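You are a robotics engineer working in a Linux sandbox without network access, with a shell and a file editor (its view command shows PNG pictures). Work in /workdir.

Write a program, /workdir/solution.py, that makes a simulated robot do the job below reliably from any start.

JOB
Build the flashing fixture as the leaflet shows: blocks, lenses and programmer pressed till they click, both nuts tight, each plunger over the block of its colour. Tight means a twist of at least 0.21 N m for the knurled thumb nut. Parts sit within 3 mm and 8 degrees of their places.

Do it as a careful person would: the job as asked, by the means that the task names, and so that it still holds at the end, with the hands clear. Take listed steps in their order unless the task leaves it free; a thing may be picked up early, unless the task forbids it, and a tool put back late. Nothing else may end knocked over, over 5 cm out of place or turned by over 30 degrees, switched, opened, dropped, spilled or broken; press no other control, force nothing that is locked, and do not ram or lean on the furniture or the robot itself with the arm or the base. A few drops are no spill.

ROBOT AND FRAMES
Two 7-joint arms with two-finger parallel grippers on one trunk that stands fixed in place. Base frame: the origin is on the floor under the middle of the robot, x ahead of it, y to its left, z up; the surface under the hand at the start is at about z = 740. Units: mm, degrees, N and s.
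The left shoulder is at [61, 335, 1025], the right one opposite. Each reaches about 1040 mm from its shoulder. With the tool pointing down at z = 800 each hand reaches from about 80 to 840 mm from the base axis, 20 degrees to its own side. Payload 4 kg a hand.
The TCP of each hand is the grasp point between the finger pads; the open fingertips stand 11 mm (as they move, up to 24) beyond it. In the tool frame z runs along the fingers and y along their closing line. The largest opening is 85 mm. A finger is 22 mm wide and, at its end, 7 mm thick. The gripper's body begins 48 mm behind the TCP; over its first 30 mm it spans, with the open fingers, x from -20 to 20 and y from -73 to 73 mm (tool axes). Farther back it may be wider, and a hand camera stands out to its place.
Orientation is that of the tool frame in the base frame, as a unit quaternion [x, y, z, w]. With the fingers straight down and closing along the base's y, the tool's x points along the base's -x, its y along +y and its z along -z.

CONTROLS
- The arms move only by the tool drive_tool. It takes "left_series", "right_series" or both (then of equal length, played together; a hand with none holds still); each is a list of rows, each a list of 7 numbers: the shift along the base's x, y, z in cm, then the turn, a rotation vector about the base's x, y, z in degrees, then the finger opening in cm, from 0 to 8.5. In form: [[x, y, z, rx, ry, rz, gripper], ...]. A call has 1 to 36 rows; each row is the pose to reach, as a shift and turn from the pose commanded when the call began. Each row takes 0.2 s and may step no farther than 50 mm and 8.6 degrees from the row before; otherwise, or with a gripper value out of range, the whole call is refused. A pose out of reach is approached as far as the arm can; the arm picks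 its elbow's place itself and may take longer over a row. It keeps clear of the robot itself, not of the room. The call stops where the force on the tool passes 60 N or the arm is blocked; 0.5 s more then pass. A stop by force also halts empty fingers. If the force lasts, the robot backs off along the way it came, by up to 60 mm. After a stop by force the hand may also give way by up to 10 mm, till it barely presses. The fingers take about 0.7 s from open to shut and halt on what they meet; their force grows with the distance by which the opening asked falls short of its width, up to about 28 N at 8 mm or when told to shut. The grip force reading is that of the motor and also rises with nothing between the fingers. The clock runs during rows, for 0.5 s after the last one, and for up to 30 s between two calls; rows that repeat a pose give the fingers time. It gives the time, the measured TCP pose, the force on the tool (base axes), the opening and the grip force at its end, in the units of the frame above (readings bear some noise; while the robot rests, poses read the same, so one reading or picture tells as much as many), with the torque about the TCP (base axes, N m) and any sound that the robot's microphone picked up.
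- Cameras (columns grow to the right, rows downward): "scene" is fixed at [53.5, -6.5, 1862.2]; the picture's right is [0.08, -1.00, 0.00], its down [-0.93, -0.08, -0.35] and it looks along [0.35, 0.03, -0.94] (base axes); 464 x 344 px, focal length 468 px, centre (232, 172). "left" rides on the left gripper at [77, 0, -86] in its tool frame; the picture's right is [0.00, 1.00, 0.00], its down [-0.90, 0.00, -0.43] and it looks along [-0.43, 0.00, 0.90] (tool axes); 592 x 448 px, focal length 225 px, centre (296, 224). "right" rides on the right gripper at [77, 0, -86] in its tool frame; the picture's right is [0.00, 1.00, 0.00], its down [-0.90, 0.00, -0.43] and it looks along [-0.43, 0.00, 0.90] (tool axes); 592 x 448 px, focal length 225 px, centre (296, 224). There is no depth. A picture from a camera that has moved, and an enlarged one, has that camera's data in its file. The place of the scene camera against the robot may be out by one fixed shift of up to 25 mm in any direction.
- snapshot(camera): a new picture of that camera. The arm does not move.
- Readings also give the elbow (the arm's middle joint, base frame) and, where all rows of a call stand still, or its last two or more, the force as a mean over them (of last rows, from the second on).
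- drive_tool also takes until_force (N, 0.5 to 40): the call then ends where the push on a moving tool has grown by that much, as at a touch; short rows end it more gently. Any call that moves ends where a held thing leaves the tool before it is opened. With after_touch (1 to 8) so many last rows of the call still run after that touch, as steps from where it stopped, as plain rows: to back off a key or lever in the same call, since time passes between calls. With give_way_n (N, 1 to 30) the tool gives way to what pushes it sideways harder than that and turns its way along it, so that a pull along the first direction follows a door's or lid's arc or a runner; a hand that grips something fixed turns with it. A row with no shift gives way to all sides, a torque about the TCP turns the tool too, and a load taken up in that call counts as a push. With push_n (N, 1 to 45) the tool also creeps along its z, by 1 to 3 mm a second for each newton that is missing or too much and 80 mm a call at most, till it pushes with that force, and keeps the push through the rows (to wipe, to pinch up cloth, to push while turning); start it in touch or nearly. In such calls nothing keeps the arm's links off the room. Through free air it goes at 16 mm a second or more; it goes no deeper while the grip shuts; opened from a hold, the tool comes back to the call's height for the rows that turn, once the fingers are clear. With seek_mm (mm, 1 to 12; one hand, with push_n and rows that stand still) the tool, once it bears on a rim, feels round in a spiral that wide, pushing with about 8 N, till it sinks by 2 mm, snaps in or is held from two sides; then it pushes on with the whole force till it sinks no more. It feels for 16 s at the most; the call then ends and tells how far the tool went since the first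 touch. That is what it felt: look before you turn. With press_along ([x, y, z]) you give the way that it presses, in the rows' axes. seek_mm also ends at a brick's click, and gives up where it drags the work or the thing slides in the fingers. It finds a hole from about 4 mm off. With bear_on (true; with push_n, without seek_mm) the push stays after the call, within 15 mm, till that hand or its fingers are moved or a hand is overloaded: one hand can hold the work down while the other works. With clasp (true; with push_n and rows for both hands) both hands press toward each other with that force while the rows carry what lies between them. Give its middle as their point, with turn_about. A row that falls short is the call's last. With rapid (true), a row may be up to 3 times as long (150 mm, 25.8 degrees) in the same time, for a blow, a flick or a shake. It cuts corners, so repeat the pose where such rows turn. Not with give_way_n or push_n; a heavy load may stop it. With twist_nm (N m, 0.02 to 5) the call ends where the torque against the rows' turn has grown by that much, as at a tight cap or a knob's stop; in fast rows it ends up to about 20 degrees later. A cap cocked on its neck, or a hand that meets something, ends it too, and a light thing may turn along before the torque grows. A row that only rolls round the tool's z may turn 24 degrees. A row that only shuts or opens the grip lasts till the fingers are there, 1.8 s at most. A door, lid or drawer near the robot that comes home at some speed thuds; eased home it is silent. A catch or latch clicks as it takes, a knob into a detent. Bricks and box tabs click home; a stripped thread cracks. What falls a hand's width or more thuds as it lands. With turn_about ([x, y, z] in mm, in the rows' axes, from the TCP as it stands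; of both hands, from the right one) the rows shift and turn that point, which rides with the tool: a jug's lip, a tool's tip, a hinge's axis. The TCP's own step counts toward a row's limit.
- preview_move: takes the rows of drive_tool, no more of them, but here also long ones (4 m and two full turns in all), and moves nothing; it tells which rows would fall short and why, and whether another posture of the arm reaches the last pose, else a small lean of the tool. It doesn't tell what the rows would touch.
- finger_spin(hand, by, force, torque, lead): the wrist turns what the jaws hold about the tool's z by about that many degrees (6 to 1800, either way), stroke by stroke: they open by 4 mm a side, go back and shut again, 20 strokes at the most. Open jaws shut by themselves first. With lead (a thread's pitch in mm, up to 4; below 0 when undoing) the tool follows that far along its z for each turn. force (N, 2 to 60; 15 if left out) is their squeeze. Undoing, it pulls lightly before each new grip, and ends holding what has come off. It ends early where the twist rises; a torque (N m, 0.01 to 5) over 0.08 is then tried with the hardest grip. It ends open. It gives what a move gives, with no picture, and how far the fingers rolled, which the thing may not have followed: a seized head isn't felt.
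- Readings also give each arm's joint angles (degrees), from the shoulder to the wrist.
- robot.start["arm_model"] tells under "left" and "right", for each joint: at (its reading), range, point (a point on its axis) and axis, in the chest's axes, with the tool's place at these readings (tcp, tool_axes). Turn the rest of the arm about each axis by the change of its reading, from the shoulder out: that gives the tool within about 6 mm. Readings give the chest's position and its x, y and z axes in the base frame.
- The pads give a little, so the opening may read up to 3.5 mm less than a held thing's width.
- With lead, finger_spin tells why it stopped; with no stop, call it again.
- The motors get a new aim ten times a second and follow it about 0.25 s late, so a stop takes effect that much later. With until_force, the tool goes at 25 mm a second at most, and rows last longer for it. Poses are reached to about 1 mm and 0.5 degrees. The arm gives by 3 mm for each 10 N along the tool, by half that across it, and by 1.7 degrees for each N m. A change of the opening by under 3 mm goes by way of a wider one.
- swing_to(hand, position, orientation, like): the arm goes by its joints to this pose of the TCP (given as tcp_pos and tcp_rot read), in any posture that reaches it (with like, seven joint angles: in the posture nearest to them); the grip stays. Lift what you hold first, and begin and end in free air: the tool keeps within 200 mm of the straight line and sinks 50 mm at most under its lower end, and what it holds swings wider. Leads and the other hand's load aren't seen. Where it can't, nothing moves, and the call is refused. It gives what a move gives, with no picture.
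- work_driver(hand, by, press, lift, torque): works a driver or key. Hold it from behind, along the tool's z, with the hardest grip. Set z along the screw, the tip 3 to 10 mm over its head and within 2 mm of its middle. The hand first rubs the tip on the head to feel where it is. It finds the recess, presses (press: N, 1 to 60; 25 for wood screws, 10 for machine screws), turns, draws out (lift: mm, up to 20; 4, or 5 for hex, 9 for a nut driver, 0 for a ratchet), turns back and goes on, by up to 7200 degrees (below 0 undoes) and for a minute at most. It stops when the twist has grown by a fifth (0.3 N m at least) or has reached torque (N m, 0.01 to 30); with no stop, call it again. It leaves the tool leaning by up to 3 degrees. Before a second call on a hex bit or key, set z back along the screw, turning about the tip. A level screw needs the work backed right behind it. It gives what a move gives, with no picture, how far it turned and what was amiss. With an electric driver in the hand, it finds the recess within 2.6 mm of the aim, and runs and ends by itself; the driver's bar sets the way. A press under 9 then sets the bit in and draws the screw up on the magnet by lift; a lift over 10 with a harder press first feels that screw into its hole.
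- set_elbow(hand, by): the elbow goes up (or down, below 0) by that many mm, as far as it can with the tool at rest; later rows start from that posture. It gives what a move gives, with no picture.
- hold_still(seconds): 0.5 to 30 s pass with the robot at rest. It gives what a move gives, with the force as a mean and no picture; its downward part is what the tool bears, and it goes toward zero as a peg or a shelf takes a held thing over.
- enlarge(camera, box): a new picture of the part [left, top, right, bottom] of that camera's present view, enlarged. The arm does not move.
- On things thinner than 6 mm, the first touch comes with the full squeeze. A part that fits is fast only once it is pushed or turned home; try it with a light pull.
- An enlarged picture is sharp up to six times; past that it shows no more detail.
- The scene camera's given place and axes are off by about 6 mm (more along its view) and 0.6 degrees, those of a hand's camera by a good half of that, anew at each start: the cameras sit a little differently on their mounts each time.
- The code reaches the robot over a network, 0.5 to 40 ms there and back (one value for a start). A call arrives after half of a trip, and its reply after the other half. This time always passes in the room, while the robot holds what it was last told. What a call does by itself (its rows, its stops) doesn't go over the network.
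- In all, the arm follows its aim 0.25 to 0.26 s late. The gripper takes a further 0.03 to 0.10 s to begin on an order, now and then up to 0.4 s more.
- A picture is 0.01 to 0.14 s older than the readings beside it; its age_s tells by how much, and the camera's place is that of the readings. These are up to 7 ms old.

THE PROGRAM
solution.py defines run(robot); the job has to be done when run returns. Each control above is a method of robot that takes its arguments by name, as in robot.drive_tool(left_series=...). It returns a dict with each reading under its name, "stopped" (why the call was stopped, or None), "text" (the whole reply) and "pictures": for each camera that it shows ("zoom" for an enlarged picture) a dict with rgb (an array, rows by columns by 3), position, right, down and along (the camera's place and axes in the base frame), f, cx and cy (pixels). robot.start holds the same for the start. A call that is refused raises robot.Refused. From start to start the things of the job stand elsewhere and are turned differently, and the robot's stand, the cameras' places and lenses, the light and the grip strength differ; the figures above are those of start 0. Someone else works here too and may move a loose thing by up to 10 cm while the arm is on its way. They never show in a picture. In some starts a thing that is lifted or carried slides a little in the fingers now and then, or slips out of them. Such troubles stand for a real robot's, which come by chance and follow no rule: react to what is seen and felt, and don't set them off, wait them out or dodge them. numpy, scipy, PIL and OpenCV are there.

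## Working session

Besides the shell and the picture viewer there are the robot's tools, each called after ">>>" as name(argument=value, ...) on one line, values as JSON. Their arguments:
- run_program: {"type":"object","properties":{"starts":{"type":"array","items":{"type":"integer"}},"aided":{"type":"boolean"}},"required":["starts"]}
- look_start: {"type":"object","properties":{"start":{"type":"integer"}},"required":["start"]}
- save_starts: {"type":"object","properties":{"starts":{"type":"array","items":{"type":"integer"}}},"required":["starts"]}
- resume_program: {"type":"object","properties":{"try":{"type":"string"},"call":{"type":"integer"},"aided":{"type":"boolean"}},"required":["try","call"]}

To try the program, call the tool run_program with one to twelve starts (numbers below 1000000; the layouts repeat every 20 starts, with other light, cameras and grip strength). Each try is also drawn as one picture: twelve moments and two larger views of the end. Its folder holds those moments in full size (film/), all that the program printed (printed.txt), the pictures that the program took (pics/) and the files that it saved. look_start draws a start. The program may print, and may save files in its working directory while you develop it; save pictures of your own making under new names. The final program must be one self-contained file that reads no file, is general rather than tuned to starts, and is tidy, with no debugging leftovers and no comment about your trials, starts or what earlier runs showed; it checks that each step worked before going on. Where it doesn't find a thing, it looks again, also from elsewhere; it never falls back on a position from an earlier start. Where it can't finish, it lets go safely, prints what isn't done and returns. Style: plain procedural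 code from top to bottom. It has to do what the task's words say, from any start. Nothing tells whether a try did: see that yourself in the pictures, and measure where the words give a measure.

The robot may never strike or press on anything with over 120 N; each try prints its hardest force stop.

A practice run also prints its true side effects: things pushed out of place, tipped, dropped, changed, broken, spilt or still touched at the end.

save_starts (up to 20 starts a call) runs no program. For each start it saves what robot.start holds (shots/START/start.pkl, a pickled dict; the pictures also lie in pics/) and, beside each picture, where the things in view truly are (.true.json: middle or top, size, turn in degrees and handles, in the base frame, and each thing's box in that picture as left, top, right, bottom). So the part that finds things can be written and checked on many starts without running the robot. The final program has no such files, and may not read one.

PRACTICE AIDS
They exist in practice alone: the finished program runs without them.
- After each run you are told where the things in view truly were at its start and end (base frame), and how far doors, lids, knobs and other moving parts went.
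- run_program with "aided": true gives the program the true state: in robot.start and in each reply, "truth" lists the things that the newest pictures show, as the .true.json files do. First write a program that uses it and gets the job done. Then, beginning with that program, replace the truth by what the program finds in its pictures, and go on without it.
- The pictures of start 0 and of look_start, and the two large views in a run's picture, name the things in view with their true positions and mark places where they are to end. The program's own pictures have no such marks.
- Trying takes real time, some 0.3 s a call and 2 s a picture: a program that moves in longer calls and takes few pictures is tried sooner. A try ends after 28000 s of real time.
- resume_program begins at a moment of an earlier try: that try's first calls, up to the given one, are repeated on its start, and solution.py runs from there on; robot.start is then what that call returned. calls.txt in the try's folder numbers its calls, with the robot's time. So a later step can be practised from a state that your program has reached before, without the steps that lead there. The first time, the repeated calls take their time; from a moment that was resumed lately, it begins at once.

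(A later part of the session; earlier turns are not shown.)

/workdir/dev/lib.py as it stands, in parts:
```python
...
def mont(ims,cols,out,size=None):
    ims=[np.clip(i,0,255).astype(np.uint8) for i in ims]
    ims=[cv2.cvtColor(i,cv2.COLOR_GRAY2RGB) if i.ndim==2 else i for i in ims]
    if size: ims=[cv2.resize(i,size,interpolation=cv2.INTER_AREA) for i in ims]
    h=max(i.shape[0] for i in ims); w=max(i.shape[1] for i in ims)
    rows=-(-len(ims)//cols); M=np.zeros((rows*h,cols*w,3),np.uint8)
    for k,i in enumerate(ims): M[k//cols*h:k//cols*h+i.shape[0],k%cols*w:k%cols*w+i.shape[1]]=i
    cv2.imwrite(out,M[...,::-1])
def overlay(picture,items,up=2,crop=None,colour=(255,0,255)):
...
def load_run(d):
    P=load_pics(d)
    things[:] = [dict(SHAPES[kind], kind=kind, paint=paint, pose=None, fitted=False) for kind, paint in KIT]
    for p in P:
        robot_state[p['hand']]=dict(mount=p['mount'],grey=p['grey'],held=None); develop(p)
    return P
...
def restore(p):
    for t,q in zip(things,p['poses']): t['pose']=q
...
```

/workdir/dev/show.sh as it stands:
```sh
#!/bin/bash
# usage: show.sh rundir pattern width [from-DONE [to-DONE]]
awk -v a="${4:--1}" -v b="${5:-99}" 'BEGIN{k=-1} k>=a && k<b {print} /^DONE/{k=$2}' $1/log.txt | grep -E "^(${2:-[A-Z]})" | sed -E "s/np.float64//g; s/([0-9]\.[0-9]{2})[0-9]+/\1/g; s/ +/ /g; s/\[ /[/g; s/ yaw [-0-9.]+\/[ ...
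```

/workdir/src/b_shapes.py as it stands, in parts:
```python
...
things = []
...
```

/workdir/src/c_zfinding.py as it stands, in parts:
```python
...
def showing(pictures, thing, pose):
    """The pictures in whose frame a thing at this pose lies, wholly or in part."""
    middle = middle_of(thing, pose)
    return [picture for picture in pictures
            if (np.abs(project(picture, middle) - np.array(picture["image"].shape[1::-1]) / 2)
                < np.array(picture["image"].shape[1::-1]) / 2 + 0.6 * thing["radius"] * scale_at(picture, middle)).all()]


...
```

```bash
cd /workdir; cat dev/hooks.py dev/probe.py; echo ----; cat runs/018_start109/log.txt | cut -c1-220 | head -40; cat runs/018_start109/printed.txt | tail -20
```

```text
import pickle as _pickle, time as _time
np.set_printoptions(precision=2, suppress=True, linewidth=200)
_LOG = open('log.txt', 'w'); _T0 = _time.time(); _N = [0, 0]
LIMIT = 3000
def probe(*a): pass
def log(*a): print(*a, file=_LOG, flush=True)
_call = call
def call(control, **kw):
    if _time.time() - _T0 > LIMIT: raise RuntimeError('LIMIT')
    try: r = _call(control, **kw)
    except Exception as e:
        log('  !', control, repr(e)[:300]); raise
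    _N[0] += 1
    h = kw.get('hand') or kw.get('camera') or ('left' if 'left_series' in kw else 'right')
    if control in ('enlarge', 'snapshot', 'hold_still'): return r
    extra = [f'{k}: {v}' for k, v in r.items() if not k.startswith(('left_', 'right_', 'left j', 'right j', 'chest')) and k not in ('clock', 'stopped', 'text', 'pictures', 'truth', 'arm_model')]
    opts = {k: (len(v) if k.endswith('series') else v) for k, v in kw.items() if k != 'hand'}
    if h + '_tcp_pos' in r:
        log(f"  #{_N[0]} {r['clock']} [{_time.time()-_T0:.0f}] {control[:5]} {opts} {r[h+'_tcp_pos']} F{r[h+'_force']} T{r[h+'_torque'][2]} g{r[h+'_finger_gap']}/{r[h+'_grip_force']} j{[round(a) for a in r[h+'_joint angles']]}", *[e[:260] for e in extra])
    else: log(f'  #{_N[0]}', control, opts, r['text'][:300].replace('\n', ' | '))
    return r
_take = take_picture
def take_picture(hand, *a, **k):
    p = _take(hand, *a, **k); _N[1] += 1; p['id'] = _N[1]
    q = {k: p[k] for k in ('hand', 'tool', 'f', 'centre', 'rgb', 'gap', 'id')}
    q['rgb'] = cv2.imencode('.jpg', p['rgb'][..., ::-1], [cv2.IMWRITE_JPEG_QUALITY, 97, cv2.IMWRITE_JPEG_SAMPLING_FACTOR, cv2.IMWRITE_JPEG_SAMPLING_FACTOR_444])[1]
    q['mount'] = robot_state[hand]['mount']; q['call'] = _N[0]
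    q['poses'] = [t['pose'] for t in things]; q['grey'] = robot_state[hand].get('grey')
    q['held'] = next((i for i, t in enumerate(things) if t is robot_state[hand]['held']), None); q['grip'] = robot_state[hand]['grip']
    with open('pics.pkl', 'ab') as f: _pickle.dump(q, f)
    log(f'  pic {_N[1]} (call {_N[0]})')
    return p
_TRUTH = [[]]
_call2 = call
def call(control, **kw):
    r = _call2(control, **kw)
    if r.get('truth'): _TRUTH[0] = r['truth']
    return r
_CENTRE = dict(plunger=-12, block=12.5, ring=8, nut=7.5, bush=8, sleeve=20, programmer=15, plate=4, bar=5, base=58, lens=8)
def truth_error(t, pose):
    c = [x for x in _TRUTH[0] if t['kind'] in x['name'] and (t['paint'] not in SOCKETS or t['paint'] in x['name'])]
    if not c: return None
    p = apply(pose, (0, 0, _CENTRE[t['kind']]))
    x = min(c, key=lambda x: np.linalg.norm(p - x['centre']))
    return 'T%s yaw %.1f/%s tilt %.1f/%s' % ((p - x['centre']).round(1), heading(pose[:3, 0]), x.get('yaw'), angle(pose[:3, 2], UP), x.get('tilt'))
def dump_state(n):
    log('DONE', 20 - n, 'call', _N[0], 'clock', robot_state['reading'].get('clock'))
    keep = ('pose', 'fitted', 'sure', 'places', 'score')
    S = dict(call=_N[0], left=n, things=[{k: t[k] for k in keep if k in t} for t in things],
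             arms={h: {k: v for k, v in robot_state[h].items() if k not in ('held', 'grip')} for h in HANDS},
             table=np.packbits(robot_state['table'] > 0))
    _pickle.dump(S, open(f'state{20 - n}.pkl', 'wb'))

def probe(hand, point, seat):
    if seat["place"][0, 3] < 0: return
    for twist in (0.32, 0.4, 0.5, 0.65):
        regrip(hand, point); r = roll_to(hand, point, STROKE - 66, 2, twist_nm=twist)
        log("PROBE", twist, bool(r["stopped"]), round(STROKE - roll_of(hand, aim(hand))), r.get("heard"))
        if not r["stopped"]: break
----
  #1 1.3 [1] drive {'left_series': 3} [544.1, 314.3, 1081.7] F[0.5, 0.4, 0.0] T0.05 g85.2/0.1 j[36, 32, 62, 71, -28, 92, -159]
  #2 2.5 [2] drive {'right_series': 3} [524.2, -140.2, 1081.5] F[-0.2, 0.4, -0.2] T-0.01 g85.0/0.2 j[0, 32, -41, 65, 20, 90, 143]
  #3 7.5 [5] drive {'right_series': 22} [389.6, -526.9, 1077.8] F[0.5, -0.4, -0.2] T-0.04 g85.0/0.1 j[-34, 10, -4, 89, 0, 80, 52]
  #4 10.8 [7] drive {'right_series': 14} [320.3, -720.8, 1072.9] F[-0.5, -0.4, 0.4] T0.01 g85.0/0.1 j[-46, 22, 16, 75, -6, 84, 6]
  #5 13.2 [9] drive {'left_series': 23} [500.3, 357.8, 1100.5] F[0.7, -0.8, -0.4] T0.01 g85.2/0.1 j[36, 51, 107, 73, -52, 118, -175] left hand out of reach, approached as far as the arm can: row 9 (row 9: joint 6, 7 at i
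SHORT left [  36.4   50.8  107.4   72.9  -52.   117.6 -175.3] [ 376.85  483.19 1100.45]
  #6 14.0 [10] set_e {'by': 200} [500.3, 358.1, 1100.5] F[-0.9, 0.2, 0.4] T-0.01 g85.2/0.1 j[36, 51, 107, 73, -52, 117, -175] left hand out of reach, approached as far as the arm can: row 1
  #7 15.1 [11] drive {'left_series': 22} [499.1, 358.0, 1100.6] F[-0.3, 0.3, -0.1] T-0.01 g85.2/0.1 j[37, 51, 108, 73, -52, 117, -175] left hand out of reach, approached as far as the arm can: row 3 (row 3: joint 6, 7 at
SHORT left [  36.6   50.7  107.5   73.2  -51.8  117.4 -175.2] [ 376.85  483.19 1100.45]
  #8 15.9 [11] set_e {'by': 200} [498.9, 359.0, 1100.5] F[0.2, 0.7, 0.3] T0.01 g85.2/0.1 j[36, 51, 108, 73, -52, 117, -176] left hand out of reach, approached as far as the arm can: row 1
  #9 17.0 [13] drive {'left_series': 22} [497.9, 359.8, 1099.4] F[1.6, -1.2, 0.4] T-0.05 g85.2/0.0 j[36, 51, 108, 74, -52, 117, -176] left hand out of reach, approached as far as the arm can: row 3 (row 3: joint 6, 7 at 
SHORT left [  36.5   50.8  107.7   73.7  -51.8  117.3 -175.7] [ 376.85  483.19 1100.45]
  #10 17.9 [13] set_e {'by': 200} [497.9, 359.7, 1099.5] F[0.3, 0.1, -0.2] T0.03 g85.2/0.2 j[36, 51, 108, 74, -52, 117, -176] left hand out of reach, approached as far as the arm can: row 1
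  #11 19.0 [14] drive {'left_series': 21} [496.1, 359.6, 1098.6] F[0.3, 0.7, 0.0] T-0.04 g85.2/0.0 j[37, 51, 108, 74, -52, 117, -176] left hand out of reach, approached as far as the arm can: row 3 (row 3: joint 6, 7 at 
SHORT left [  36.8   50.8  108.    74.3  -51.6  117.1 -175.8] [ 326.64  130.91 1100.32]
  #12 19.8 [15] set_e {'by': 200} [496.1, 359.6, 1098.5] F[-0.3, 1.2, -0.1] T-0.04 g85.2/0.0 j[37, 51, 108, 74, -52, 117, -176] left hand out of reach, approached as far as the arm can: row 1
  #13 20.9 [16] drive {'left_series': 21} [496.1, 359.5, 1100.3] F[0.2, -0.2, -0.4] T0.02 g85.2/0.1 j[37, 51, 108, 74, -52, 117, -176] left hand out of reach, approached as far as the arm can: row 3 (row 3: joint 6, 7 at
SHORT left [  36.7   50.7  108.    73.9  -51.6  117.3 -176. ] [ 326.64  130.91 1100.32]
  #14 21.8 [17] set_e {'by': 200} [496.1, 359.5, 1100.3] F[0.0, 0.5, 0.8] T-0.01 g85.2/0.1 j[37, 51, 108, 74, -52, 117, -176] left hand out of reach, approached as far as the arm can: row 1
  #15 22.9 [18] drive {'left_series': 21} [494.0, 359.1, 1100.4] F[0.8, 0.7, 0.0] T0.03 g85.2/0.1 j[37, 51, 109, 75, -52, 118, -175] left hand out of reach, approached as far as the arm can: row 3 (row 3: joint 6, 7 at i
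SHORT left [  37.2   51.2  109.4   74.9  -52.1  117.5 -175.1] [ 326.64  130.91 1100.32]
  #16 23.7 [18] set_e {'by': 200} [494.0, 359.0, 1100.6] F[0.8, 0.4, -0.1] T-0.04 g85.2/0.1 j[37, 51, 109, 75, -52, 118, -175] left hand out of reach, approached as far as the arm can: row 1
  #17 24.4 [19] drive {'left_series': 21} [493.4, 358.2, 1100.3] F[-0.3, -0.7, 0.0] T-0.02 g85.2/0.0 j[38, 51, 110, 75, -52, 117, -176] left hand out of reach, approached as far as the arm can: row 1 (row 1: joint 6, 7 a
SHORT left [  37.6   51.4  109.8   75.   -51.9  117.4 -175.5] [ 369.71  103.96 1099.3 ]
  #18 25.2 [20] set_e {'by': 200} [493.4, 358.3, 1100.3] F[0.1, -0.1, 1.1] T0.02 g85.2/0.0 j[38, 51, 110, 75, -52, 117, -176] left hand out of reach, approached as far as the arm can: row 1
  #19 26.0 [21] drive {'left_series': 21} [492.5, 358.0, 1099.0] F[0.3, 0.4, 0.0] T0.0 g85.2/0.0 j[38, 51, 110, 75, -52, 117, -175] left hand out of reach, approached as far as the arm can: row 1 (row 1: joint 6, 7 at it
SHORT left [  37.8   51.4  109.9   75.4  -51.8  117.2 -175.4] [ 369.71  103.96 1099.3 ]
  #20 26.8 [21] set_e {'by': 200} [492.5, 358.1, 1098.9] F[-0.3, -0.7, 0.1] T0.01 g85.2/0.1 j[38, 51, 110, 75, -52, 117, -175] left hand out of reach, approached as far as the arm can: row 1
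  #21 27.9 [22] drive {'left_series': 21} [491.6, 357.9, 1099.1] F[0.4, 0.8, 0.4] T-0.02 g85.2/0.1 j[38, 51, 110, 76, -52, 117, -176] left hand out of reach, approached as far as the arm can: row 3 (row 3: joint 6, 7 at 
SHORT left [  37.9   51.4  110.1   75.6  -51.8  117.3 -175.7] [ 369.71  103.96 1099.3 ]
  #22 28.7 [23] set_e {'by': 200} [491.6, 358.0, 1099.1] F[0.2, 0.1, 0.2] T0.01 g85.2/0.0 j[38, 51, 110, 76, -52, 117, -176] left hand out of reach, approached as far as the arm can: row 1
  #23 29.4 [23] drive {'left_series': 21} [490.9, 358.2, 1098.6] F[0.8, -0.1, 0.1] T0.0 g85.2/0.1 j[38, 51, 110, 76, -52, 117, -176] left hand out of reach, approached as far as the arm can: row 1 (row 1: joint 6, 7 at i
SHORT left [  38.2   51.4  110.3   76.1  -51.9  116.9 -175.7] [ 543.56  152.98 1094.2 ]
  #24 30.3 [24] set_e {'by': 200} [490.8, 358.3, 1098.5] F[-0.5, -0.4, 0.0] T-0.02 g85.2/0.0 j[38, 51, 110, 76, -52, 117, -176] left hand out of reach, approached as far as the arm can: row 1
  #25 31.0 [25] drive {'left_series': 21} [489.9, 357.9, 1097.9] F[0.7, -0.4, 0.0] T-0.01 g85.2/0.2 j[38, 52, 111, 77, -52, 117, -176] left hand out of reach, approached as far as the arm can: row 1 (row 1: joint 6, 7 at
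SHORT left [  38.2   51.8  111.    76.6  -52.1  117.2 -175.7] [ 543.56  152.98 1094.2 ]
  #26 31.8 [26] set_e {'by': 200} [490.0, 357.9, 1097.9] F[-0.6, -0.3, -0.3] T-0.01 g85.2/0.1 j[38, 52, 111, 76, -52, 117, -176] left hand out of reach, approached as far as the arm can: row 1
  #27 32.5 [26] drive {'left_series': 21} [490.0, 358.0, 1098.0] F[0.2, -0.1, -0.1] T0.02 g85.2/0.0 j[38, 52, 111, 76, -52, 117, -176] left hand out of reach, approached as far as the arm can: row 1 (row 1: joint 6, 7 at
SHORT left [  38.2   51.8  111.    76.5  -52.1  117.2 -175.7] [ 543.56  152.98 1094.2 ]
  #28 33.4 [27] set_e {'by': 200} [490.0, 358.0, 1097.9] F[0.6, 0.1, 0.2] T0.02 g85.2/0.1 j[38, 52, 111, 76, -52, 117, -176] left hand out of reach, approached as far as the arm can: row 1
Traceback (most recent call last):
  File "solution.py", line 1963, in run
    if survey():
       ~~~~~~^^
  File "solution.py", line 1454, in survey
    robot_state[hand]["grey"] = table_grey([picture for picture in pictures if picture["hand"] == hand])
                                ~~~~~~~~~~^^^^^^^^^^^^^^^^^^^^^^^^^^^^^^^^^^^^^^^^^^^^^^^^^^^^^^^^^^^^^^
  File "solution.py", line 477, in table_grey
    pixels = np.vstack([picture["image"][::6, ::6].reshape(-1, 3) for picture in pictures])
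ValueError: need at least one array to concatenate
```

```bash
cd /workdir; cat dev/calls.sh; cat runs/018_start109/calls.txt | cut -c1-200 | head -40
```

```text
#!/bin/bash
# usage: calls.sh rundir from to [width]
awk -v a=$2 -v b=$3 '/^  #/{n=substr($1,2)+0} n>=a && n<=b' $1/log.txt | sed -E "s/ \[[0-9]+\] / /; s/'(left|right)_series'/\1/; s/(left|right) hand out of reach, approached as far as the arm can/OUT/; s/\{'by.*0.35\}//; s/, / /g; s/ j\[[^]]*\]//; s/stopped in row/STOP/; s/the force on the tool changed by as much as was asked/force/; s/'until_force'/uf/; s/([0-9]\.[0-9]{2})[0-9]+/\1/g; s/ +/ /g" | cut -c1-${4:-150}
1 1.3 s drive_tool
2 2.5 s drive_tool
3 7.5 s drive_tool
4 10.8 s drive_tool
5 13.2 s drive_tool
6 14.0 s set_elbow
7 15.1 s drive_tool
8 15.9 s set_elbow
9 17.0 s drive_tool
10 17.9 s set_elbow
11 19.0 s drive_tool
12 19.8 s set_elbow
13 20.9 s drive_tool
14 21.8 s set_elbow
15 22.9 s drive_tool
16 23.7 s set_elbow
17 24.4 s drive_tool
18 25.2 s set_elbow
19 26.0 s drive_tool
20 26.8 s set_elbow
21 27.9 s drive_tool
22 28.7 s set_elbow
23 29.4 s drive_tool
24 30.3 s set_elbow
25 31.0 s drive_tool
26 31.8 s set_elbow
27 32.5 s drive_tool
28 33.4 s set_elbow
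29 34.1 s drive_tool
30 34.9 s set_elbow
31 35.6 s drive_tool
32 36.4 s set_elbow
33 37.2 s drive_tool
34 38.0 s set_elbow
35 38.7 s drive_tool
36 39.5 s set_elbow
37 40.2 s drive_tool
38 41.1 s set_elbow
39 41.8 s drive_tool
40 42.6 s set_elbow
```

```bash
cd /workdir; dev/show.sh runs/018_start105 '[A-Z]' 200 3 | head -70; tail -12 runs/018_start105/printed.txt | cut -c1-300
```

```text
Not done: programmer, red lens, green lens, bush, bush, plate, ring, ring, ring, sleeve, sleeve, bar, nut, nut, red plunger, yellow plunger, blue plunger
```

```bash
cd /workdir; for s in 100 103 104 107 110 117 118; do echo == $s; dev/show.sh runs/018_start$s 'TIGHT|SLIP|PROBE|RAISED|SEEK|LOSE|TRAVEL|SHORT|BASE|SLID' 150; grep DONE runs/018_start$s/log.txt | awk '{printf "%s:%d ", $2, $6}'; echo; done
```

```text
== 100
TIGHT 13 0.32 33.8 8.75
SLIP 0 0.32 33.7
SLIP 0 0.24 33.6
TIGHT 13 0.32 34.2 4.69
PROBE 0.32 True 33 None
PROBE 0.4 True 5 None
PROBE 0.5 True 5 None
PROBE 0.65 False 66 None
0:107 1:214 2:251 3:286 4:321 5:360 6:395 7:434 8:475 9:514 10:550 11:587 12:620 13:659 14:699 15:735 16:921 17:1159 18:1208 19:1251 20:1297 
== 103
LOSE red lens [[615. -127. 748.]] None
TIGHT 13 0.32 39.0 17.37
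TIGHT 13 0.32 38.5 21.67
PROBE 0.32 True 29 None
PROBE 0.4 True 3 None
PROBE 0.5 True 4 None
PROBE 0.65 False 66 None
SEEK [-1.61 -0.24 5.67 -0.49 -0.39 -0.45] [0.6 0.7 1.3] stopped in row 2 (right hand): it sank and bears again, or is held from two sides; the command
0:115 1:180 2:216 3:252 4:287 5:349 6:378 7:419 8:448 9:481 10:518 11:542 12:577 13:606 14:637 15:666 16:818 17:1005 18:1097 19:1146 20:1185 
== 104
SLID [-0.92 0.05 3.13 -0. -0.6 0. ] 0.89 None
SLID [-0.04 -0.05 3.77 -0. -0.03 -0. ] 0.94 T[0.6 0.1 -0. ]
TIGHT 13 0.32 36.6 18.31
TIGHT 13 0.32 37.3 6.26
PROBE 0.32 True 5 None
PROBE 0.4 True 8 None
PROBE 0.5 True 46 None
PROBE 0.65 False 66 None
SEEK [-1.17 -2.7 2.55 2.04 -1.03 0.2 ] [0.2 0.7 0.5] stopped in row 2 (right hand): it sank and bears again, or is held from two sides; the commanded 
0:117 1:181 2:207 3:244 4:273 5:299 6:323 7:355 8:385 9:417 10:452 11:487 12:521 13:559 14:589 15:615 16:767 17:956 18:1061 19:1113 20:1201 
== 107
LOSE green lens [[749. 66. 748.]] None
SLID [0.02 -0.05 4.11 -0. -0.15 -0. ] 0.94 T[-0.4 0.4 0.1]
TIGHT 13 0.32 31.1 6.68
TIGHT 13 0.32 30.6 41.97
PROBE 0.32 True 11 None
PROBE 0.4 True 12 None
PROBE 0.5 False 66 None
0:115 1:159 2:198 3:231 4:272 5:313 6:373 7:408 8:443 9:481 10:524 11:558 12:590 13:632 14:666 15:703 16:860 17:1058 18:1162 
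== 110
SLID [-0.29 -0.23 2.33 -0.01 -2.39 0.01] 0.80 None
SEEK [-0.77 1.29 7.67 -0.01 -0.04 0.1 ] [-0.4 -0.1 0. ] stopped in row 2 (left hand): it sank and bears again, or is held from two sides; the commande
TIGHT 13 0.32 33.5 8.25
TIGHT 13 0.32 34.4 15.44
PROBE 0.32 True 16 None
PROBE 0.4 True 20 None
PROBE 0.5 False 66 None
SEEK [-0.81 -1.94 1.67 0.87 -0.45 0.33] [-0.5 0. 0.8] stopped in row 2 (right hand): it sank and bears again, or is held from two sides; the commanded
0:152 1:192 2:218 3:247 4:308 5:347 6:373 7:404 8:445 9:484 10:510 11:545 12:583 13:612 14:641 15:669 16:818 17:994 18:1078 19:1123 20:1187 
== 117
TIGHT 13 0.32 39.2 20.49
TIGHT 13 0.32 39.3 11.23
PROBE 0.32 True 12 None
PROBE 0.4 True 13 None
PROBE 0.5 True 24 None
PROBE 0.65 False 66 None
0:113 1:143 2:184 3:214 4:259 5:294 6:335 7:383 8:430 9:473 10:516 11:550 12:578 13:619 14:663 15:704 16:859 17:1060 18:1116 19:1159 
== 118
SLID [-0.62 -0.17 3.63 -0. -1.01 0. ] 0.93 T[0.8 0.7 -0.3] tilt 0.9/1
LOSE nut [[584. -146. 747.]] T[-35.9 -35.6 8. ]
SLIP 0 0.32 21.6
SLIP 0 0.24 21.4
SLIP 12 0.32 21.5
TIGHT 12 0.24 22.2 -0.05
SLIP 13 0.32 22.3
TIGHT 13 0.24 21.6 5.99
PROBE 0.32 False 66 None
SEEK [-3.15 -0.16 10.8 -0.51 0.91 -0.04] [0.2 -0.8 0.6] stopped in row 2 (right hand): it sank and bears again, or is held from two sides; the command
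SEEK [2.69 -0.7 10.5 -0.07 0.15 0.27] [1.6 0. 4.9] None
SEEK [0.4 -0.6 10.7 -0.1 0.31 0.16] [-1.4 1.4 4.7] None
SLID [-0.67 0.44 -1.9 0. -0.17 0. ] 0.38 T[8.5 11.8 -7.5] tilt 0.1/77
SEEK [0.44 -1.41 10.47 0.25 -0.27 0.82] [-1.5 -2. 4.8] None
SEEK [1.3 3. 11.07 0.43 0.1 -1.4 ] [-2.3 0.2 4.8] None
SEEK [0.5 0.5 11.27 0.09 -0.34 -0.76] [-2. -1.4 7. ] None
0:110 1:165 2:198 3:226 4:252 5:279 6:316 7:357 8:387 9:429 10:465 11:503 12:537 13:577 14:614 15:649 16:852 17:1030 
```

```bash
cd /workdir; dev/show.sh runs/018_start105 '[A-Z]' 200 | head -70; tail -5 runs/018_start105/log.txt | cut -c1-200
```

```text
CAL [array([0.12, -1.76, -0.94, -0.03, 0.18, -0.11]), array([-4.69, -0. , 8.43, -0.09, -0.11, -0.01])] T[-0.1 -0.1 -0. ]
LARGE [(0.98), (0.72), (0.87), (0.57), (1.0), (0.97)]
SMALL [('programmer', 0), ('red plunger', (0.71)), ('yellow plunger', (0.62)), ('blue plunger', (0.74))]
INSPECT programmer 2 ((0.54), (92.76), None)
SEARCH programmer True
DONE 0 call 76 clock 160.9
JOB red block click left 2.6 -1.5 [0. 0. 33.38 -0. -180. -0. ]
PICK red block [0.18 0.13 -0. 0. -0. 0.18] 0.99 T[-0.2 -0.1 0.4]
GRIP red block [-0.29 0.04 -0.02 -0.01 -0.02 0.01] 0.84
HAND red block [-0. -0.01 0. ] 0.94 T[-0. 0.4 -0.4] tilt 0.2/1
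HOST [-0.06 -0.13 -0.01] (0.79, (0.40)) T[-0.2 -0.2 -0.1]
ENTER [0.19 1.09 -0.44 -0.23 -0.24 -0.13]
PRESS 12 -0.13 snap
HOME True [0.09 0.29 -0.14 0.1 -0.07 0.03] [0.1 -0.9 0.5]
END red block [0.22 0.06 0.46] [0.95 0.95 0.95] T[0.1 -0.2 -0.1]
DONE 1 call 98 clock 199.1
JOB yellow block click right 2.4 -1.5 [0. 0. 33.38 -0. -180. -0. ]
PICK yellow block [0.06 0.26 -0. 0. -0. 0.08] 0.99 None
GRIP yellow block [0.04 -0.15 0.01 0. -0.01 0. ] 0.82
HAND yellow block [-0. 0.03 0.03] 0.79 None
HOST [0.08 0.32 0.02] (0.87, (0.53)) T[-0.1 0.1 -0. ]
ENTER [0.84 -0.44 -1.57 0.33 -0.16 -0.15]
PRESS 12 0.43 snap
HOME True [0.14 -0.04 0.43 -0.07 0.08 -0.15] [-2.9 -2.2 1.4]
END yellow block [0.02 -0.02 0.6 ] [0.98 0.99 1. ] None
DONE 2 call 118 clock 233.5
JOB blue block click right 2.5 -1.5 [0. 0. 33.38 -0. -180. -0. ]
PICK blue block [-0.04 0.84 0. -0. 0. 0.74] 0.0 None
LOSE blue block [[664. -226. 753.]] None
INSPECT blue block 2 ((0.99), (0.00), None)
SEARCH blue block True
JOB blue block click right 2.8 -1.5 [0. 0. 33.38 -0. -180. -0. ]
PICK blue block [-0.16 0.1 -0.01 0. -0. 0.07] 0.99 None
GRIP blue block [0.18 -0.12 -0.01 -0.01 -0.01 0.01] 0.79
HAND blue block [0. -0.03 0. ] 0.82 None
HOST [0.09 -0.08 -0.01] (0.78, (0.30)) T[0. 0. -0.]
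ENTER [0.89 0.32 -0.58 0.11 -0.01 0.17]
PRESS 12 -0.18 snap
HOME True [-0.01 -0.28 -0.18 0.11 -0.01 0.09] [-0.9 -2.7 8. ]
END blue block [-0.1 0.14 0.58] [0.97 0.97 0.98] None
DONE 3 call 149 clock 274.2
END blue block [-0.1   0.14  0.58] [0.97 0.97 0.98] None
DONE 3 call 149 clock 274.2
  #150 294.4 [1739] drive {'right_series': 32} [322.8, -721.8, 1075.9] F[-0.2, -0.7, 0.0] T-0.04 g31.2/0.0 j[-38, 23, 30, 74, -11, 86, 10]
  #151 295.2 [1740] drive {'left_series': 1} [319.5, 722.5, 1074.5] F[-0.3, -0.5, -0.9] T0.0 g31.0/0.0 j[-43, 22, 22, 74, -8, 85, 7]
  #152 295.9 [1740] drive {'right_series': 1} [323.0, -721.3, 1076.1] F[0.5, 0.2, -0.1] T0.0 g31.2/0.0 j[-38, 23, 30, 74, -11, 86, 10]
```

```bash
cd /workdir; dev/show.sh runs/018_start118 '[A-Z]' 170 17; for s in 100 103 104 110; do echo == $s; dev/show.sh runs/018_start$s 'JOB|FEED|SEEK|HOME|END' 130 17; done
```

```text
INSPECT red plunger 2 ((0.45), (82.99), 'T[0.6 -0.1 -3.2] tilt 83.0/98')
SEARCH red plunger True
JOB red plunger slide right 6.9 0.0 [-11.47 0. 26. 0. 125. 0. ]
PICK red plunger [0.46 -1.1 -0.17 0.04 0.02 -0.57] 0.65 T[1.2 -1.2 -3.3] tilt 83.0/98
GRIP red plunger [0.18 0.5 -0.11 -0. -0. -0. ] 0.59
HAND red plunger [0. -0.06 0.04] 0.64 T[2.6 3.3 1.4] tilt 0.1/15
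HOST [0.8 -0.62 -0.01] (0.78, (0.04)) T[0.3 -0.3 0.2]
HOST2 [0.03 -0. -0. ] (0.66, (0.22)) T[0.7 -0.1 0.2]
ENTER [-0.14 0.37 1.4 -0.02 0.19 -0.17]
FEED 38.69 [0.5 0.4 1.1]
FEED 37.49 [0.9 0.5 0.8]
FEED 36.69 [0.3 -0.8 0.5]
SEEK [-3.15 -0.16 10.8 -0.51 0.91 -0.04] [0.2 -0.8 0.6] stopped in row 2 (right hand): it sank and bears again, or is held from two sides; the commanded pose is now the m
FEED 10.69 [-0.6 0. 2.3]
FEED 10.59 [-0.2 -1.3 1.6]
SEEK [2.69 -0.7 10.5 -0.07 0.15 0.27] [1.6 0. 4.9] None
FEED 10.59 [2. -0.7 2.5]
SEEK [0.4 -0.6 10.7 -0.1 0.31 0.16] [-1.4 1.4 4.7] None
HOME False [0.06 -1.33 10.7 -0.1 0.31 0.16] [-1.4 1.4 4.7]
HAND red plunger [-0. 0.28 -0.31] 0.37 T[9. 13.7 -8. ] tilt 0.1/77
SLID [-0.67 0.44 -1.9 0. -0.17 0. ] 0.38 T[8.5 11.8 -7.5] tilt 0.1/77
HOST [0.16 -0.06 -0.01] (0.74, (0.05)) T[0.5 -0.3 0.2]
HOST2 [-0.1 -0.01 0.04] (0.47, (0.23)) T[0.7 -0.1 0.2]
ENTER [-1. 0.69 0.57 -0.19 0.2 -0.03]
FEED 10.96 [0.4 -0.7 0.8]
FEED 10.96 [-0.1 -0.7 0.8]
SEEK [0.44 -1.41 10.47 0.25 -0.27 0.82] [-1.5 -2. 4.8] None
FEED 10.66 [-0.7 -0.7 1.5]
SEEK [1.3 3. 11.07 0.43 0.1 -1.4 ] [-2.3 0.2 4.8] None
FEED 11.26 [-1. 0.5 1.7]
SEEK [0.5 0.5 11.27 0.09 -0.34 -0.76] [-2. -1.4 7. ] None
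== 100
JOB red plunger slide right 3.2 9.0 [-5.32 0. 21.7 0. 125. 0. ]
FEED 8.19 [0.2 0.6 1.2]
HOME True [0.62 -0.05 8.19 -0.04 -0.09 -0.13] [0.2 0.6 1.2]
END red plunger [0.41 -0.41 -0.39] [0.96 0.96 0.97 0.69 0.56 0.44 0.42 0.39 0.23 0.22 0.25 0.2 0.19 0.12] T[0.1 -0.6 -0.5]
JOB yellow plunger slide right 3.4 6.0 [-5.66 0. 23.63 0. 135. 0. ]
FEED 5.36 [0.6 0.4 -1.2]
HOME True [0.54 -0.47 5.37 0.11 -0.11 0.22] [0.6 0.4 -1.2]
END yellow plunger [0.3 -0.21 -0.66] [1. 0.99 0.98 0.58 0.67 0.7 0.62 0.53 0.53 0.51 0.48 0.47 0.44 0.45] T[0.5 -0.5 -0.8]
JOB blue plunger slide right 7.2 6.0 [-3.4 0. 27.87 0. 135. 0. ]
FEED 37.03 [-0.4 0.6 0.8]
FEED 7.33 [-2.5 1.7 -0.5]
HOME True [0.61 0.05 7.33 0.26 0.12 0.12] [-2.5 1.7 -0.5]
END blue plunger [0.3 -0.01 -0.43] [1. 0.98 0.97 0.61 0.66 0.63 0.59 0.58 0.48 0.48 0.34 0.32 0.36 0.31] T[-0.2 -0.5 -0.5]
== 103
JOB red plunger rest right 4.0 0.0 [-6.5 0. 17.97 0. 90. 0. ]
JOB red plunger slide right 3.3 9.0 [-5.32 0. 21.7 0. 125. 0. ]
FEED 37.27 [-0.2 -0.4 0.9]
FEED 37.17 [-0.4 -0.1 0.8]
SEEK [-1.61 -0.24 5.67 -0.49 -0.39 -0.45] [0.6 0.7 1.3] stopped in row 2 (right hand): it sank and bears again, or is held from tw
FEED 8.77 [0.6 -0.9 0.7]
HOME True [-1.84 -0.4 8.77 -0.13 -0.2 0.05] [0.6 -0.9 0.7]
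END red plunger [-0.42 0.46 -0.68] [0.99 1. 1. 0.68 0.4 0.45 0.44 0.37 0.38 0.26 0.2 0.2 0.19 0.14] T[0.5 0.6 -0.8]
JOB yellow plunger slide left 3.8 9.0 [4.1 0. 20.84 -0. -125. -0. ]
FEED 9.19 [-0.6 -0.1 0.1]
HOME True [-0.54 0.63 9.2 0.2 -0.21 0.02] [-0.6 -0.1 0.1]
END yellow plunger [-0.34 0.34 -0.27] [0.97 0.37 0.3 0.31 0.36 0.3 0.22 0.23 0.23 0.19 0.22 0.21 0.24 0.16] T[0.6 0.3 -0.4]
JOB blue plunger slide left 3.7 9.0 [5.32 0. 21.7 -0. -125. -0. ]
FEED 8.83 [-0.4 0.9 -0.4]
HOME True [-0.42 -0.32 8.84 -0.05 0.15 -0.04] [-0.4 0.9 -0.4]
END blue plunger [-0.03 -0.11 -0.31] [0.93 0.35 0.26 0.21 0.33 0.17 0.22 0.23 0.17 0.1 0.15 0.13 0.12 0.13] T[0.2 -0.1 -0.4]
== 104
JOB red plunger rest left 4.0 0.0 [-6.38 0. 19.21 0. 101. 0. ]
JOB red plunger slide right 3.2 6.0 [-5.66 0. 23.63 0. 135. 0. ]
FEED 37.85 [-0.4 -0.5 0.6]
FEED 37.75 [0.1 -1.1 0.6]
SEEK [-1.17 -2.7 2.55 2.04 -1.03 0.2 ] [0.2 0.7 0.5] stopped in row 2 (right hand): it sank and bears again, or is held from two s
FEED 6.45 [0.2 0.5 -0.6]
HOME True [-0.83 -2.07 6.45 0.25 0.16 -0.44] [0.2 0.5 -0.6]
END red plunger [0.25 -0.27 -0.55] [0.99 1. 0.99 0.64 0.64 0.65 0.67 0.57 0.45 0.32 0.34 0.31 0.34 0.33] T[0.6 -0.5 -0.6]
JOB yellow plunger slide left 3.7 3.0 [9.01 0. 24.28 -0. -125. -0. ]
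FEED 3.31 [-0.4 0.3 -0.7]
HOME True [-0.33 0.35 3.32 -0.1 -0.03 -0.08] [-0.4 0.3 -0.7]
END yellow plunger [-0.1 0.15 0.37] [0.94 0.94 0.26 0.2 0.23 0.09 0.1 0.12 0.13 0.09 0.07 0.11 0.14 0.14] T[-0.6 -1.2 0.3]
JOB blue plunger rest right 5.1 0.0 [21.5 0. 21.07 0. 90. 0. ]
JOB blue plunger slide right 3.1 9.0 [-5.32 0. 21.7 0. 125. 0. ]
FEED 8.87 [-0.7 -0.1 -1.2]
HOME True [0.3 -0.11 8.87 -0.14 -0.06 0.1 ] [-0.7 -0.1 -1.2]
END blue plunger [0.31 -0.18 -0.69] [1. 1. 1. 0.65 0.47 0.51 0.52 0.31 0.33 0.32 0.3 0.25 0.21 0.17] T[-0. -0. -0.8]
== 110
JOB red plunger rest right 4.2 0.0 [18.16 0. 14.54 0. 101. 0. ]
JOB red plunger slide right 3.1 9.0 [-4.1 0. 20.84 0. 125. 0. ]
FEED 9.47 [0.3 0.7 -0.3]
HOME True [-0.54 0.07 9.48 0.22 -0.18 0.07] [0.3 0.7 -0.3]
END red plunger [0.08 -0.23 -0.73] [0.99 1. 1. 0.69 0.43 0.43 0.49 0.35 0.26 0.28 0.28 0.26 0.12 0.14] T[0.5 -0. -0.8]
JOB yellow plunger slide right 3.6 3.0 [-9.01 0. 24.28 0. 125. 0. ]
FEED 37.76 [-0.5 0.9 1.6]
FEED 37.66 [-0.6 -0.5 0.7]
SEEK [-0.81 -1.94 1.67 0.87 -0.45 0.33] [-0.5 0. 0.8] stopped in row 2 (right hand): it sank and bears again, or is held from two 
FEED 2.26 [-0.5 1.5 -0.7]
HOME True [-0.78 -1.6 2.27 0.26 -0.01 -0.32] [-0.5 1.5 -0.7]
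END yellow plunger [0.07 -0.43 -0.76] [1. 1. 1. 0.4 0.42 0.45 0.47 0.31 0.28 0.29 0.24 0.22 0.18 0.16] T[0.1 -0.2 -0.7]
JOB blue plunger slide right 3.2 6.0 [-5.66 0. 23.63 0. 135. 0. ]
FEED 5.46 [-0.4 -0.8 -0.5]
HOME True [0.22 -0.67 5.47 0.18 0.13 0.06] [-0.4 -0.8 -0.5]
END blue plunger [0.32 -0.7 -0.79] [1. 1. 1. 0.55 0.63 0.64 0.69 0.56 0.48 0.46 0.44 0.33 0.32 0.3 ] T[-0.2 -0.2 -0.6]
```

```bash
cd /workdir; cat dev/v1.py dev/e7.py dev/lib.py; awk '/^DONE 17/{f=1} f' runs/018_start118/log.txt | grep -E "pic|^[A-Z]" | cut -c1-60 | head -30; grep -E "pic|INSPECT" runs/018_start105/log.txt | head -40 | tr '\n' ' '
```

```text
exec(open('/workdir/dev/lib.py').read())
ims=[]
for a in sys.argv[1:]:
    d,ids=a.split(':'); P=load_run(glob.glob(f'runs/{d}')[0])
    for i in ids.split(','):
        p=P[int(i)-1]; restore(p); robot_state[p['hand']]['mount']=p['mount']
        items=[(things[p['held']],p['tool']@p['grip'])] if p['held'] is not None else [(t,t['pose']) for t in things if t['pose'] is not None and len(showing([p],t,t['pose']))]
        ims.append(overlay(p,items,1))
mont(ims,3,'a.png',(444,336))
# offline inspect: e7.py run:kind:paint:id,id ...
exec(open('/workdir/dev/lib.py').read())
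ims=[]
for a in sys.argv[1:]:
    d,kind,paint,ids=a.split(':'); P=load_state(d); ps=[P[int(i)-1] for i in ids.split(',')]
    restore(ps[0]); c=[t for t in things if t['kind']==kind and t['paint']==paint]
    t=min(c,key=lambda t: -1 if t['pose'] is None else np.linalg.norm(project(ps[0],middle_of(t))-(296,224)))
    t['pose']=None; t0=time.time(); find_small([t],ps,True,t['paint'])
    print(a, t['pose'] is not None and (round(t['score'],2), round(tilt_of(t['pose'])), t['pose'][:3,2], middle_of(t), round(space_under(t,t['pose']),1)), round(time.time()-t0))
    ims+=[overlay(p,[(t,t['pose'])] if t['pose'] is not None else [],2,400 if t['pose'] is not None else None) for p in ps]
mont(ims,4,'a.png',(330,330))
import glob, pickle, sys, time, json, os
exec(''.join(open(f).read() for f in sorted(glob.glob('/workdir/src/*.py'))))
np.set_printoptions(precision=2, suppress=True, linewidth=200)
def load_pics(d):
    out=[]
    with open(os.path.join(d,'pics.pkl'),'rb') as f:
        while True:
            try: out.append(pickle.load(f))
            except EOFError: return out
            if out[-1]['rgb'].ndim<3: out[-1]['rgb']=np.ascontiguousarray(cv2.imdecode(out[-1]['rgb'],1)[...,::-1])
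def mont(ims,cols,out,size=None):
    ims=[np.clip(i,0,255).astype(np.uint8) for i in ims]
    ims=[cv2.cvtColor(i,cv2.COLOR_GRAY2RGB) if i.ndim==2 else i for i in ims]
    if size: ims=[cv2.resize(i,size,interpolation=cv2.INTER_AREA) for i in ims]
    h=max(i.shape[0] for i in ims); w=max(i.shape[1] for i in ims)
    rows=-(-len(ims)//cols); M=np.zeros((rows*h,cols*w,3),np.uint8)
    for k,i in enumerate(ims): M[k//cols*h:k//cols*h+i.shape[0],k%cols*w:k%cols*w+i.shape[1]]=i
    cv2.imwrite(out,M[...,::-1])
def overlay(picture,items,up=2,crop=None,colour=(255,0,255)):
    im=cv2.resize(picture['rgb'],None,fx=up,fy=up,interpolation=cv2.INTER_CUBIC)
    allp=[]
    for shape,pose in items:
        _,px,_,_=drawn(shape,pose,picture); allp.append(px)
        for u,v in (px+.5)*up-.5: 
            if 0<=round(v)<im.shape[0] and 0<=round(u)<im.shape[1]: im[round(v),round(u)]=colour
            if up>1 and 0<=round(v)<im.shape[0]-1 and 0<=round(u)<im.shape[1]-1: im[round(v):round(v)+2,round(u):round(u)+2]=colour
    if crop:
        px=np.vstack(allp)
        if len(px):
            c=((px.min(0)+px.max(0))/2*up).astype(int); 
            im=cv2.getRectSubPix(im,(crop,crop),(float(c[0]),float(c[1])))
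    return im
def load(s):
    d=(glob.glob(f'/workdir/runs/01[01]_start{s}'))[0]
    P=load_pics(d); T=pickle.load(open(d+'/truth.pkl','rb'))
    cal=pickle.load(open('/workdir/dev/cal.pkl','rb'))[s]
    for h in HANDS: robot_state[h]=dict(mount=MOUNT@cal[h][1],held=None)
    P=[develop(p) for p in P]
    things[:] = [dict(SHAPES[kind], kind=kind, paint=paint, pose=None, fitted=False) for kind, paint in KIT]
    for h in HANDS: robot_state[h]['grey']=table_grey([p for p in P if p['hand']==h and p['f']<450])
    return P,T,cal
def mosaic(pics,z=744,res=1.5,xr=(170,1050),yr=(-720,760)):
    X,Y=np.meshgrid(np.arange(xr[1],xr[0],-res),np.arange(yr[1],yr[0],-res),indexing='ij')
    pts=np.stack([X,Y,0*X+z],-1); best=np.full(X.shape,1e9); out=np.zeros(X.shape+(3,),np.float32)
    for p in pics:
        px=project(p,pts); ok=(px>2).all(-1)&(px[...,0]<589)&(px[...,1]<430)
        d=np.hypot(X-p['eye'][0,3],Y-p['eye'][1,3]); d[~ok]=1e9
        m=d<best; best[m]=d[m]; out[m]=sample(p['rgb'].astype(np.float32),px)[m]
    return out
def load_run(d):
    P=load_pics(d)
    things[:] = [dict(SHAPES[kind], kind=kind, paint=paint, pose=None, fitted=False) for kind, paint in KIT]
    for p in P:
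        robot_state[p['hand']]=dict(mount=p['mount'],grey=p['grey'],held=None); develop(p)
    return P
def subjects(d):
    P=load_run(d); out={}
    for l in open(d+'/log.txt'):
        if l.startswith('SUBJECT'): _,i,k=l.split(); out.setdefault(int(k),[]).append(P[int(i)-1])
    return out
def restore(p):
    for t,q in zip(things,p['poses']): t['pose']=q
def log(*a): pass
def truth_error(*a): return None
def load_state(d,k=0):
    d=glob.glob('/workdir/runs/'+d)[0]; P=load_pics(d); S=pickle.load(open(f'{d}/state{k}.pkl','rb'))
    things[:] = [dict(SHAPES[kind], kind=kind, paint=paint, **t) for (kind, paint),t in zip(KIT,S['things'])]
    for h in HANDS: robot_state[h]=dict(S['arms'][h],held=None,grip=None)
    shape=(len(np.arange(*PLAN[1],PLAN_STEP)),len(np.arange(*PLAN[0],PLAN_STEP)))
    robot_state['table']=cv2.distanceTransform(np.unpackbits(S['table'])[:shape[0]*shape[1]].reshape(shape),cv2.DIST_L2,5)*PLAN_STEP
    return [develop(p) for p in P]
def known(p): return [(t,t['pose']) for t in things if t['pose'] is not None and len(showing([p],t,t['pose']))]
DONE 17 call 562 clock 1030.6
  pic 110 (call 567)
  pic 111 (call 570)
INSPECT red plunger 2 (np.float64(0.45159257262177344), np.f
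SEARCH red plunger True
JOB red plunger slide right 6.9 0.0 [-11.47   0.    26.     
  pic 112 (call 573)
PICK red plunger [ 0.46 -1.1  -0.17  0.04  0.02 -0.57] 0.659
  pic 113 (call 577)
GRIP red plunger [ 0.18  0.5  -0.11 -0.   -0.   -0.  ] 0.599
  pic 114 (call 581)
HAND red plunger [ 0.   -0.06  0.04] 0.6458576321601868 T[2.
  pic 115 (call 582)
HOST [ 0.8  -0.62 -0.01] (0.7884615659713745, np.float64(0.0
HOST2 [ 0.03 -0.   -0.  ] (0.6649337410926819, np.float64(0.
ENTER [-0.14  0.37  1.4  -0.02  0.19 -0.17]
FEED 38.69549761043652 [0.5 0.4 1.1]
FEED 37.49549761043647 [0.9 0.5 0.8]
FEED 36.69549761043652 [ 0.3 -0.8  0.5]
SEEK [-3.15 -0.16 10.8  -0.51  0.91 -0.04] [ 0.2 -0.8  0.6] 
FEED 10.695497610436519 [-0.6  0.   2.3]
FEED 10.595497610436496 [-0.2 -1.3  1.6]
SEEK [ 2.69 -0.7  10.5  -0.07  0.15  0.27] [1.6 0.  4.9] Non
FEED 10.595497610436496 [ 2.  -0.7  2.5]
SEEK [ 0.4  -0.6  10.7  -0.1   0.31  0.16] [-1.4  1.4  4.7] 
HOME False [ 0.06 -1.33 10.7  -0.1   0.31  0.16] [-1.4  1.4 
  pic 116 (call 597)
HAND red plunger [-0.    0.28 -0.31] 0.37098202109336853 T[ 
SLID [-0.67  0.44 -1.9   0.   -0.17  0.  ] 0.384289842981440
  pic 117 (call 598)
  pic 1 (call 8)   pic 2 (call 11)   pic 3 (call 14)   pic 4 (call 17)   pic 5 (call 20)   pic 6 (call 23)   pic 7 (call 27)   pic 8 (call 30)   pic 9 (call 33)   pic 10 (call 36)   pic 11 (call 39)   pic 12 (call 42)   pic 13 (call 45)   pic 14 (call 48)   pic 15 (call 52)   pic 16 (call 55)   pic 17 (call 59)   pic 18 (call 62)   pic 19 (call 65)   pic 20 (call 68)   pic 21 (call 72)   pic 22 (call 76) INSPECT programmer 2 (np.float64(0.5452931159512883), np.float64(92.76632252642622), None)   pic 23 (call 80)   pic 24 (call 84)   pic 25 (call 89)   pic 26 (call 90)   pic 27 (call 98)   pic 28 (call 102)   pic 29 (call 106)   pic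 30 (call 110)   pic 31 (call 111)   pic 32 (call 118)   pic 33 (call 121)   pic 34 (call 124)   pic 35 (call 127)   pic 36 (call 130) INSPECT blue block 2 (np.float64(0.9959994938940213), np.float64(0.0011588303384931832), None)   pic 37 (call 133)   pic 38 (call 137) 
```

```bash
cd /workdir; export OMP_NUM_THREADS=1 OPENBLAS_NUM_THREADS=1; cat > dev/v2.py <<'EOF'
# v2.py run:ids  -> overlay using the poses of the NEXT picture's state
exec(open('/workdir/dev/lib.py').read())
ims=[]
for a in sys.argv[1:]:
    d,ids=a.split(':'); P=load_run(glob.glob(f'runs/{d}')[0])
    for i in ids.split(','):
        k=int(i.rstrip('n'))-1; p=P[k]; restore(P[min(k+2,len(P)-1)] if i.endswith('n') else p)
        if i.endswith('n'): restore(P[k+1])
        items=[(things[p['held']],p['tool']@p['grip'])] if p['held'] is not None else [(t,t['pose']) for t in things if t['pose'] is not None and 'holds' in t and len(showing([p],t,t['pose']))]
        ims.append(overlay(p,items,1))
mont(ims,3,'a.png')
EOF
python3 dev/v2.py 018_start118:111n,112,113,114,116 018_start105:22n
```

```text
(no output)
```

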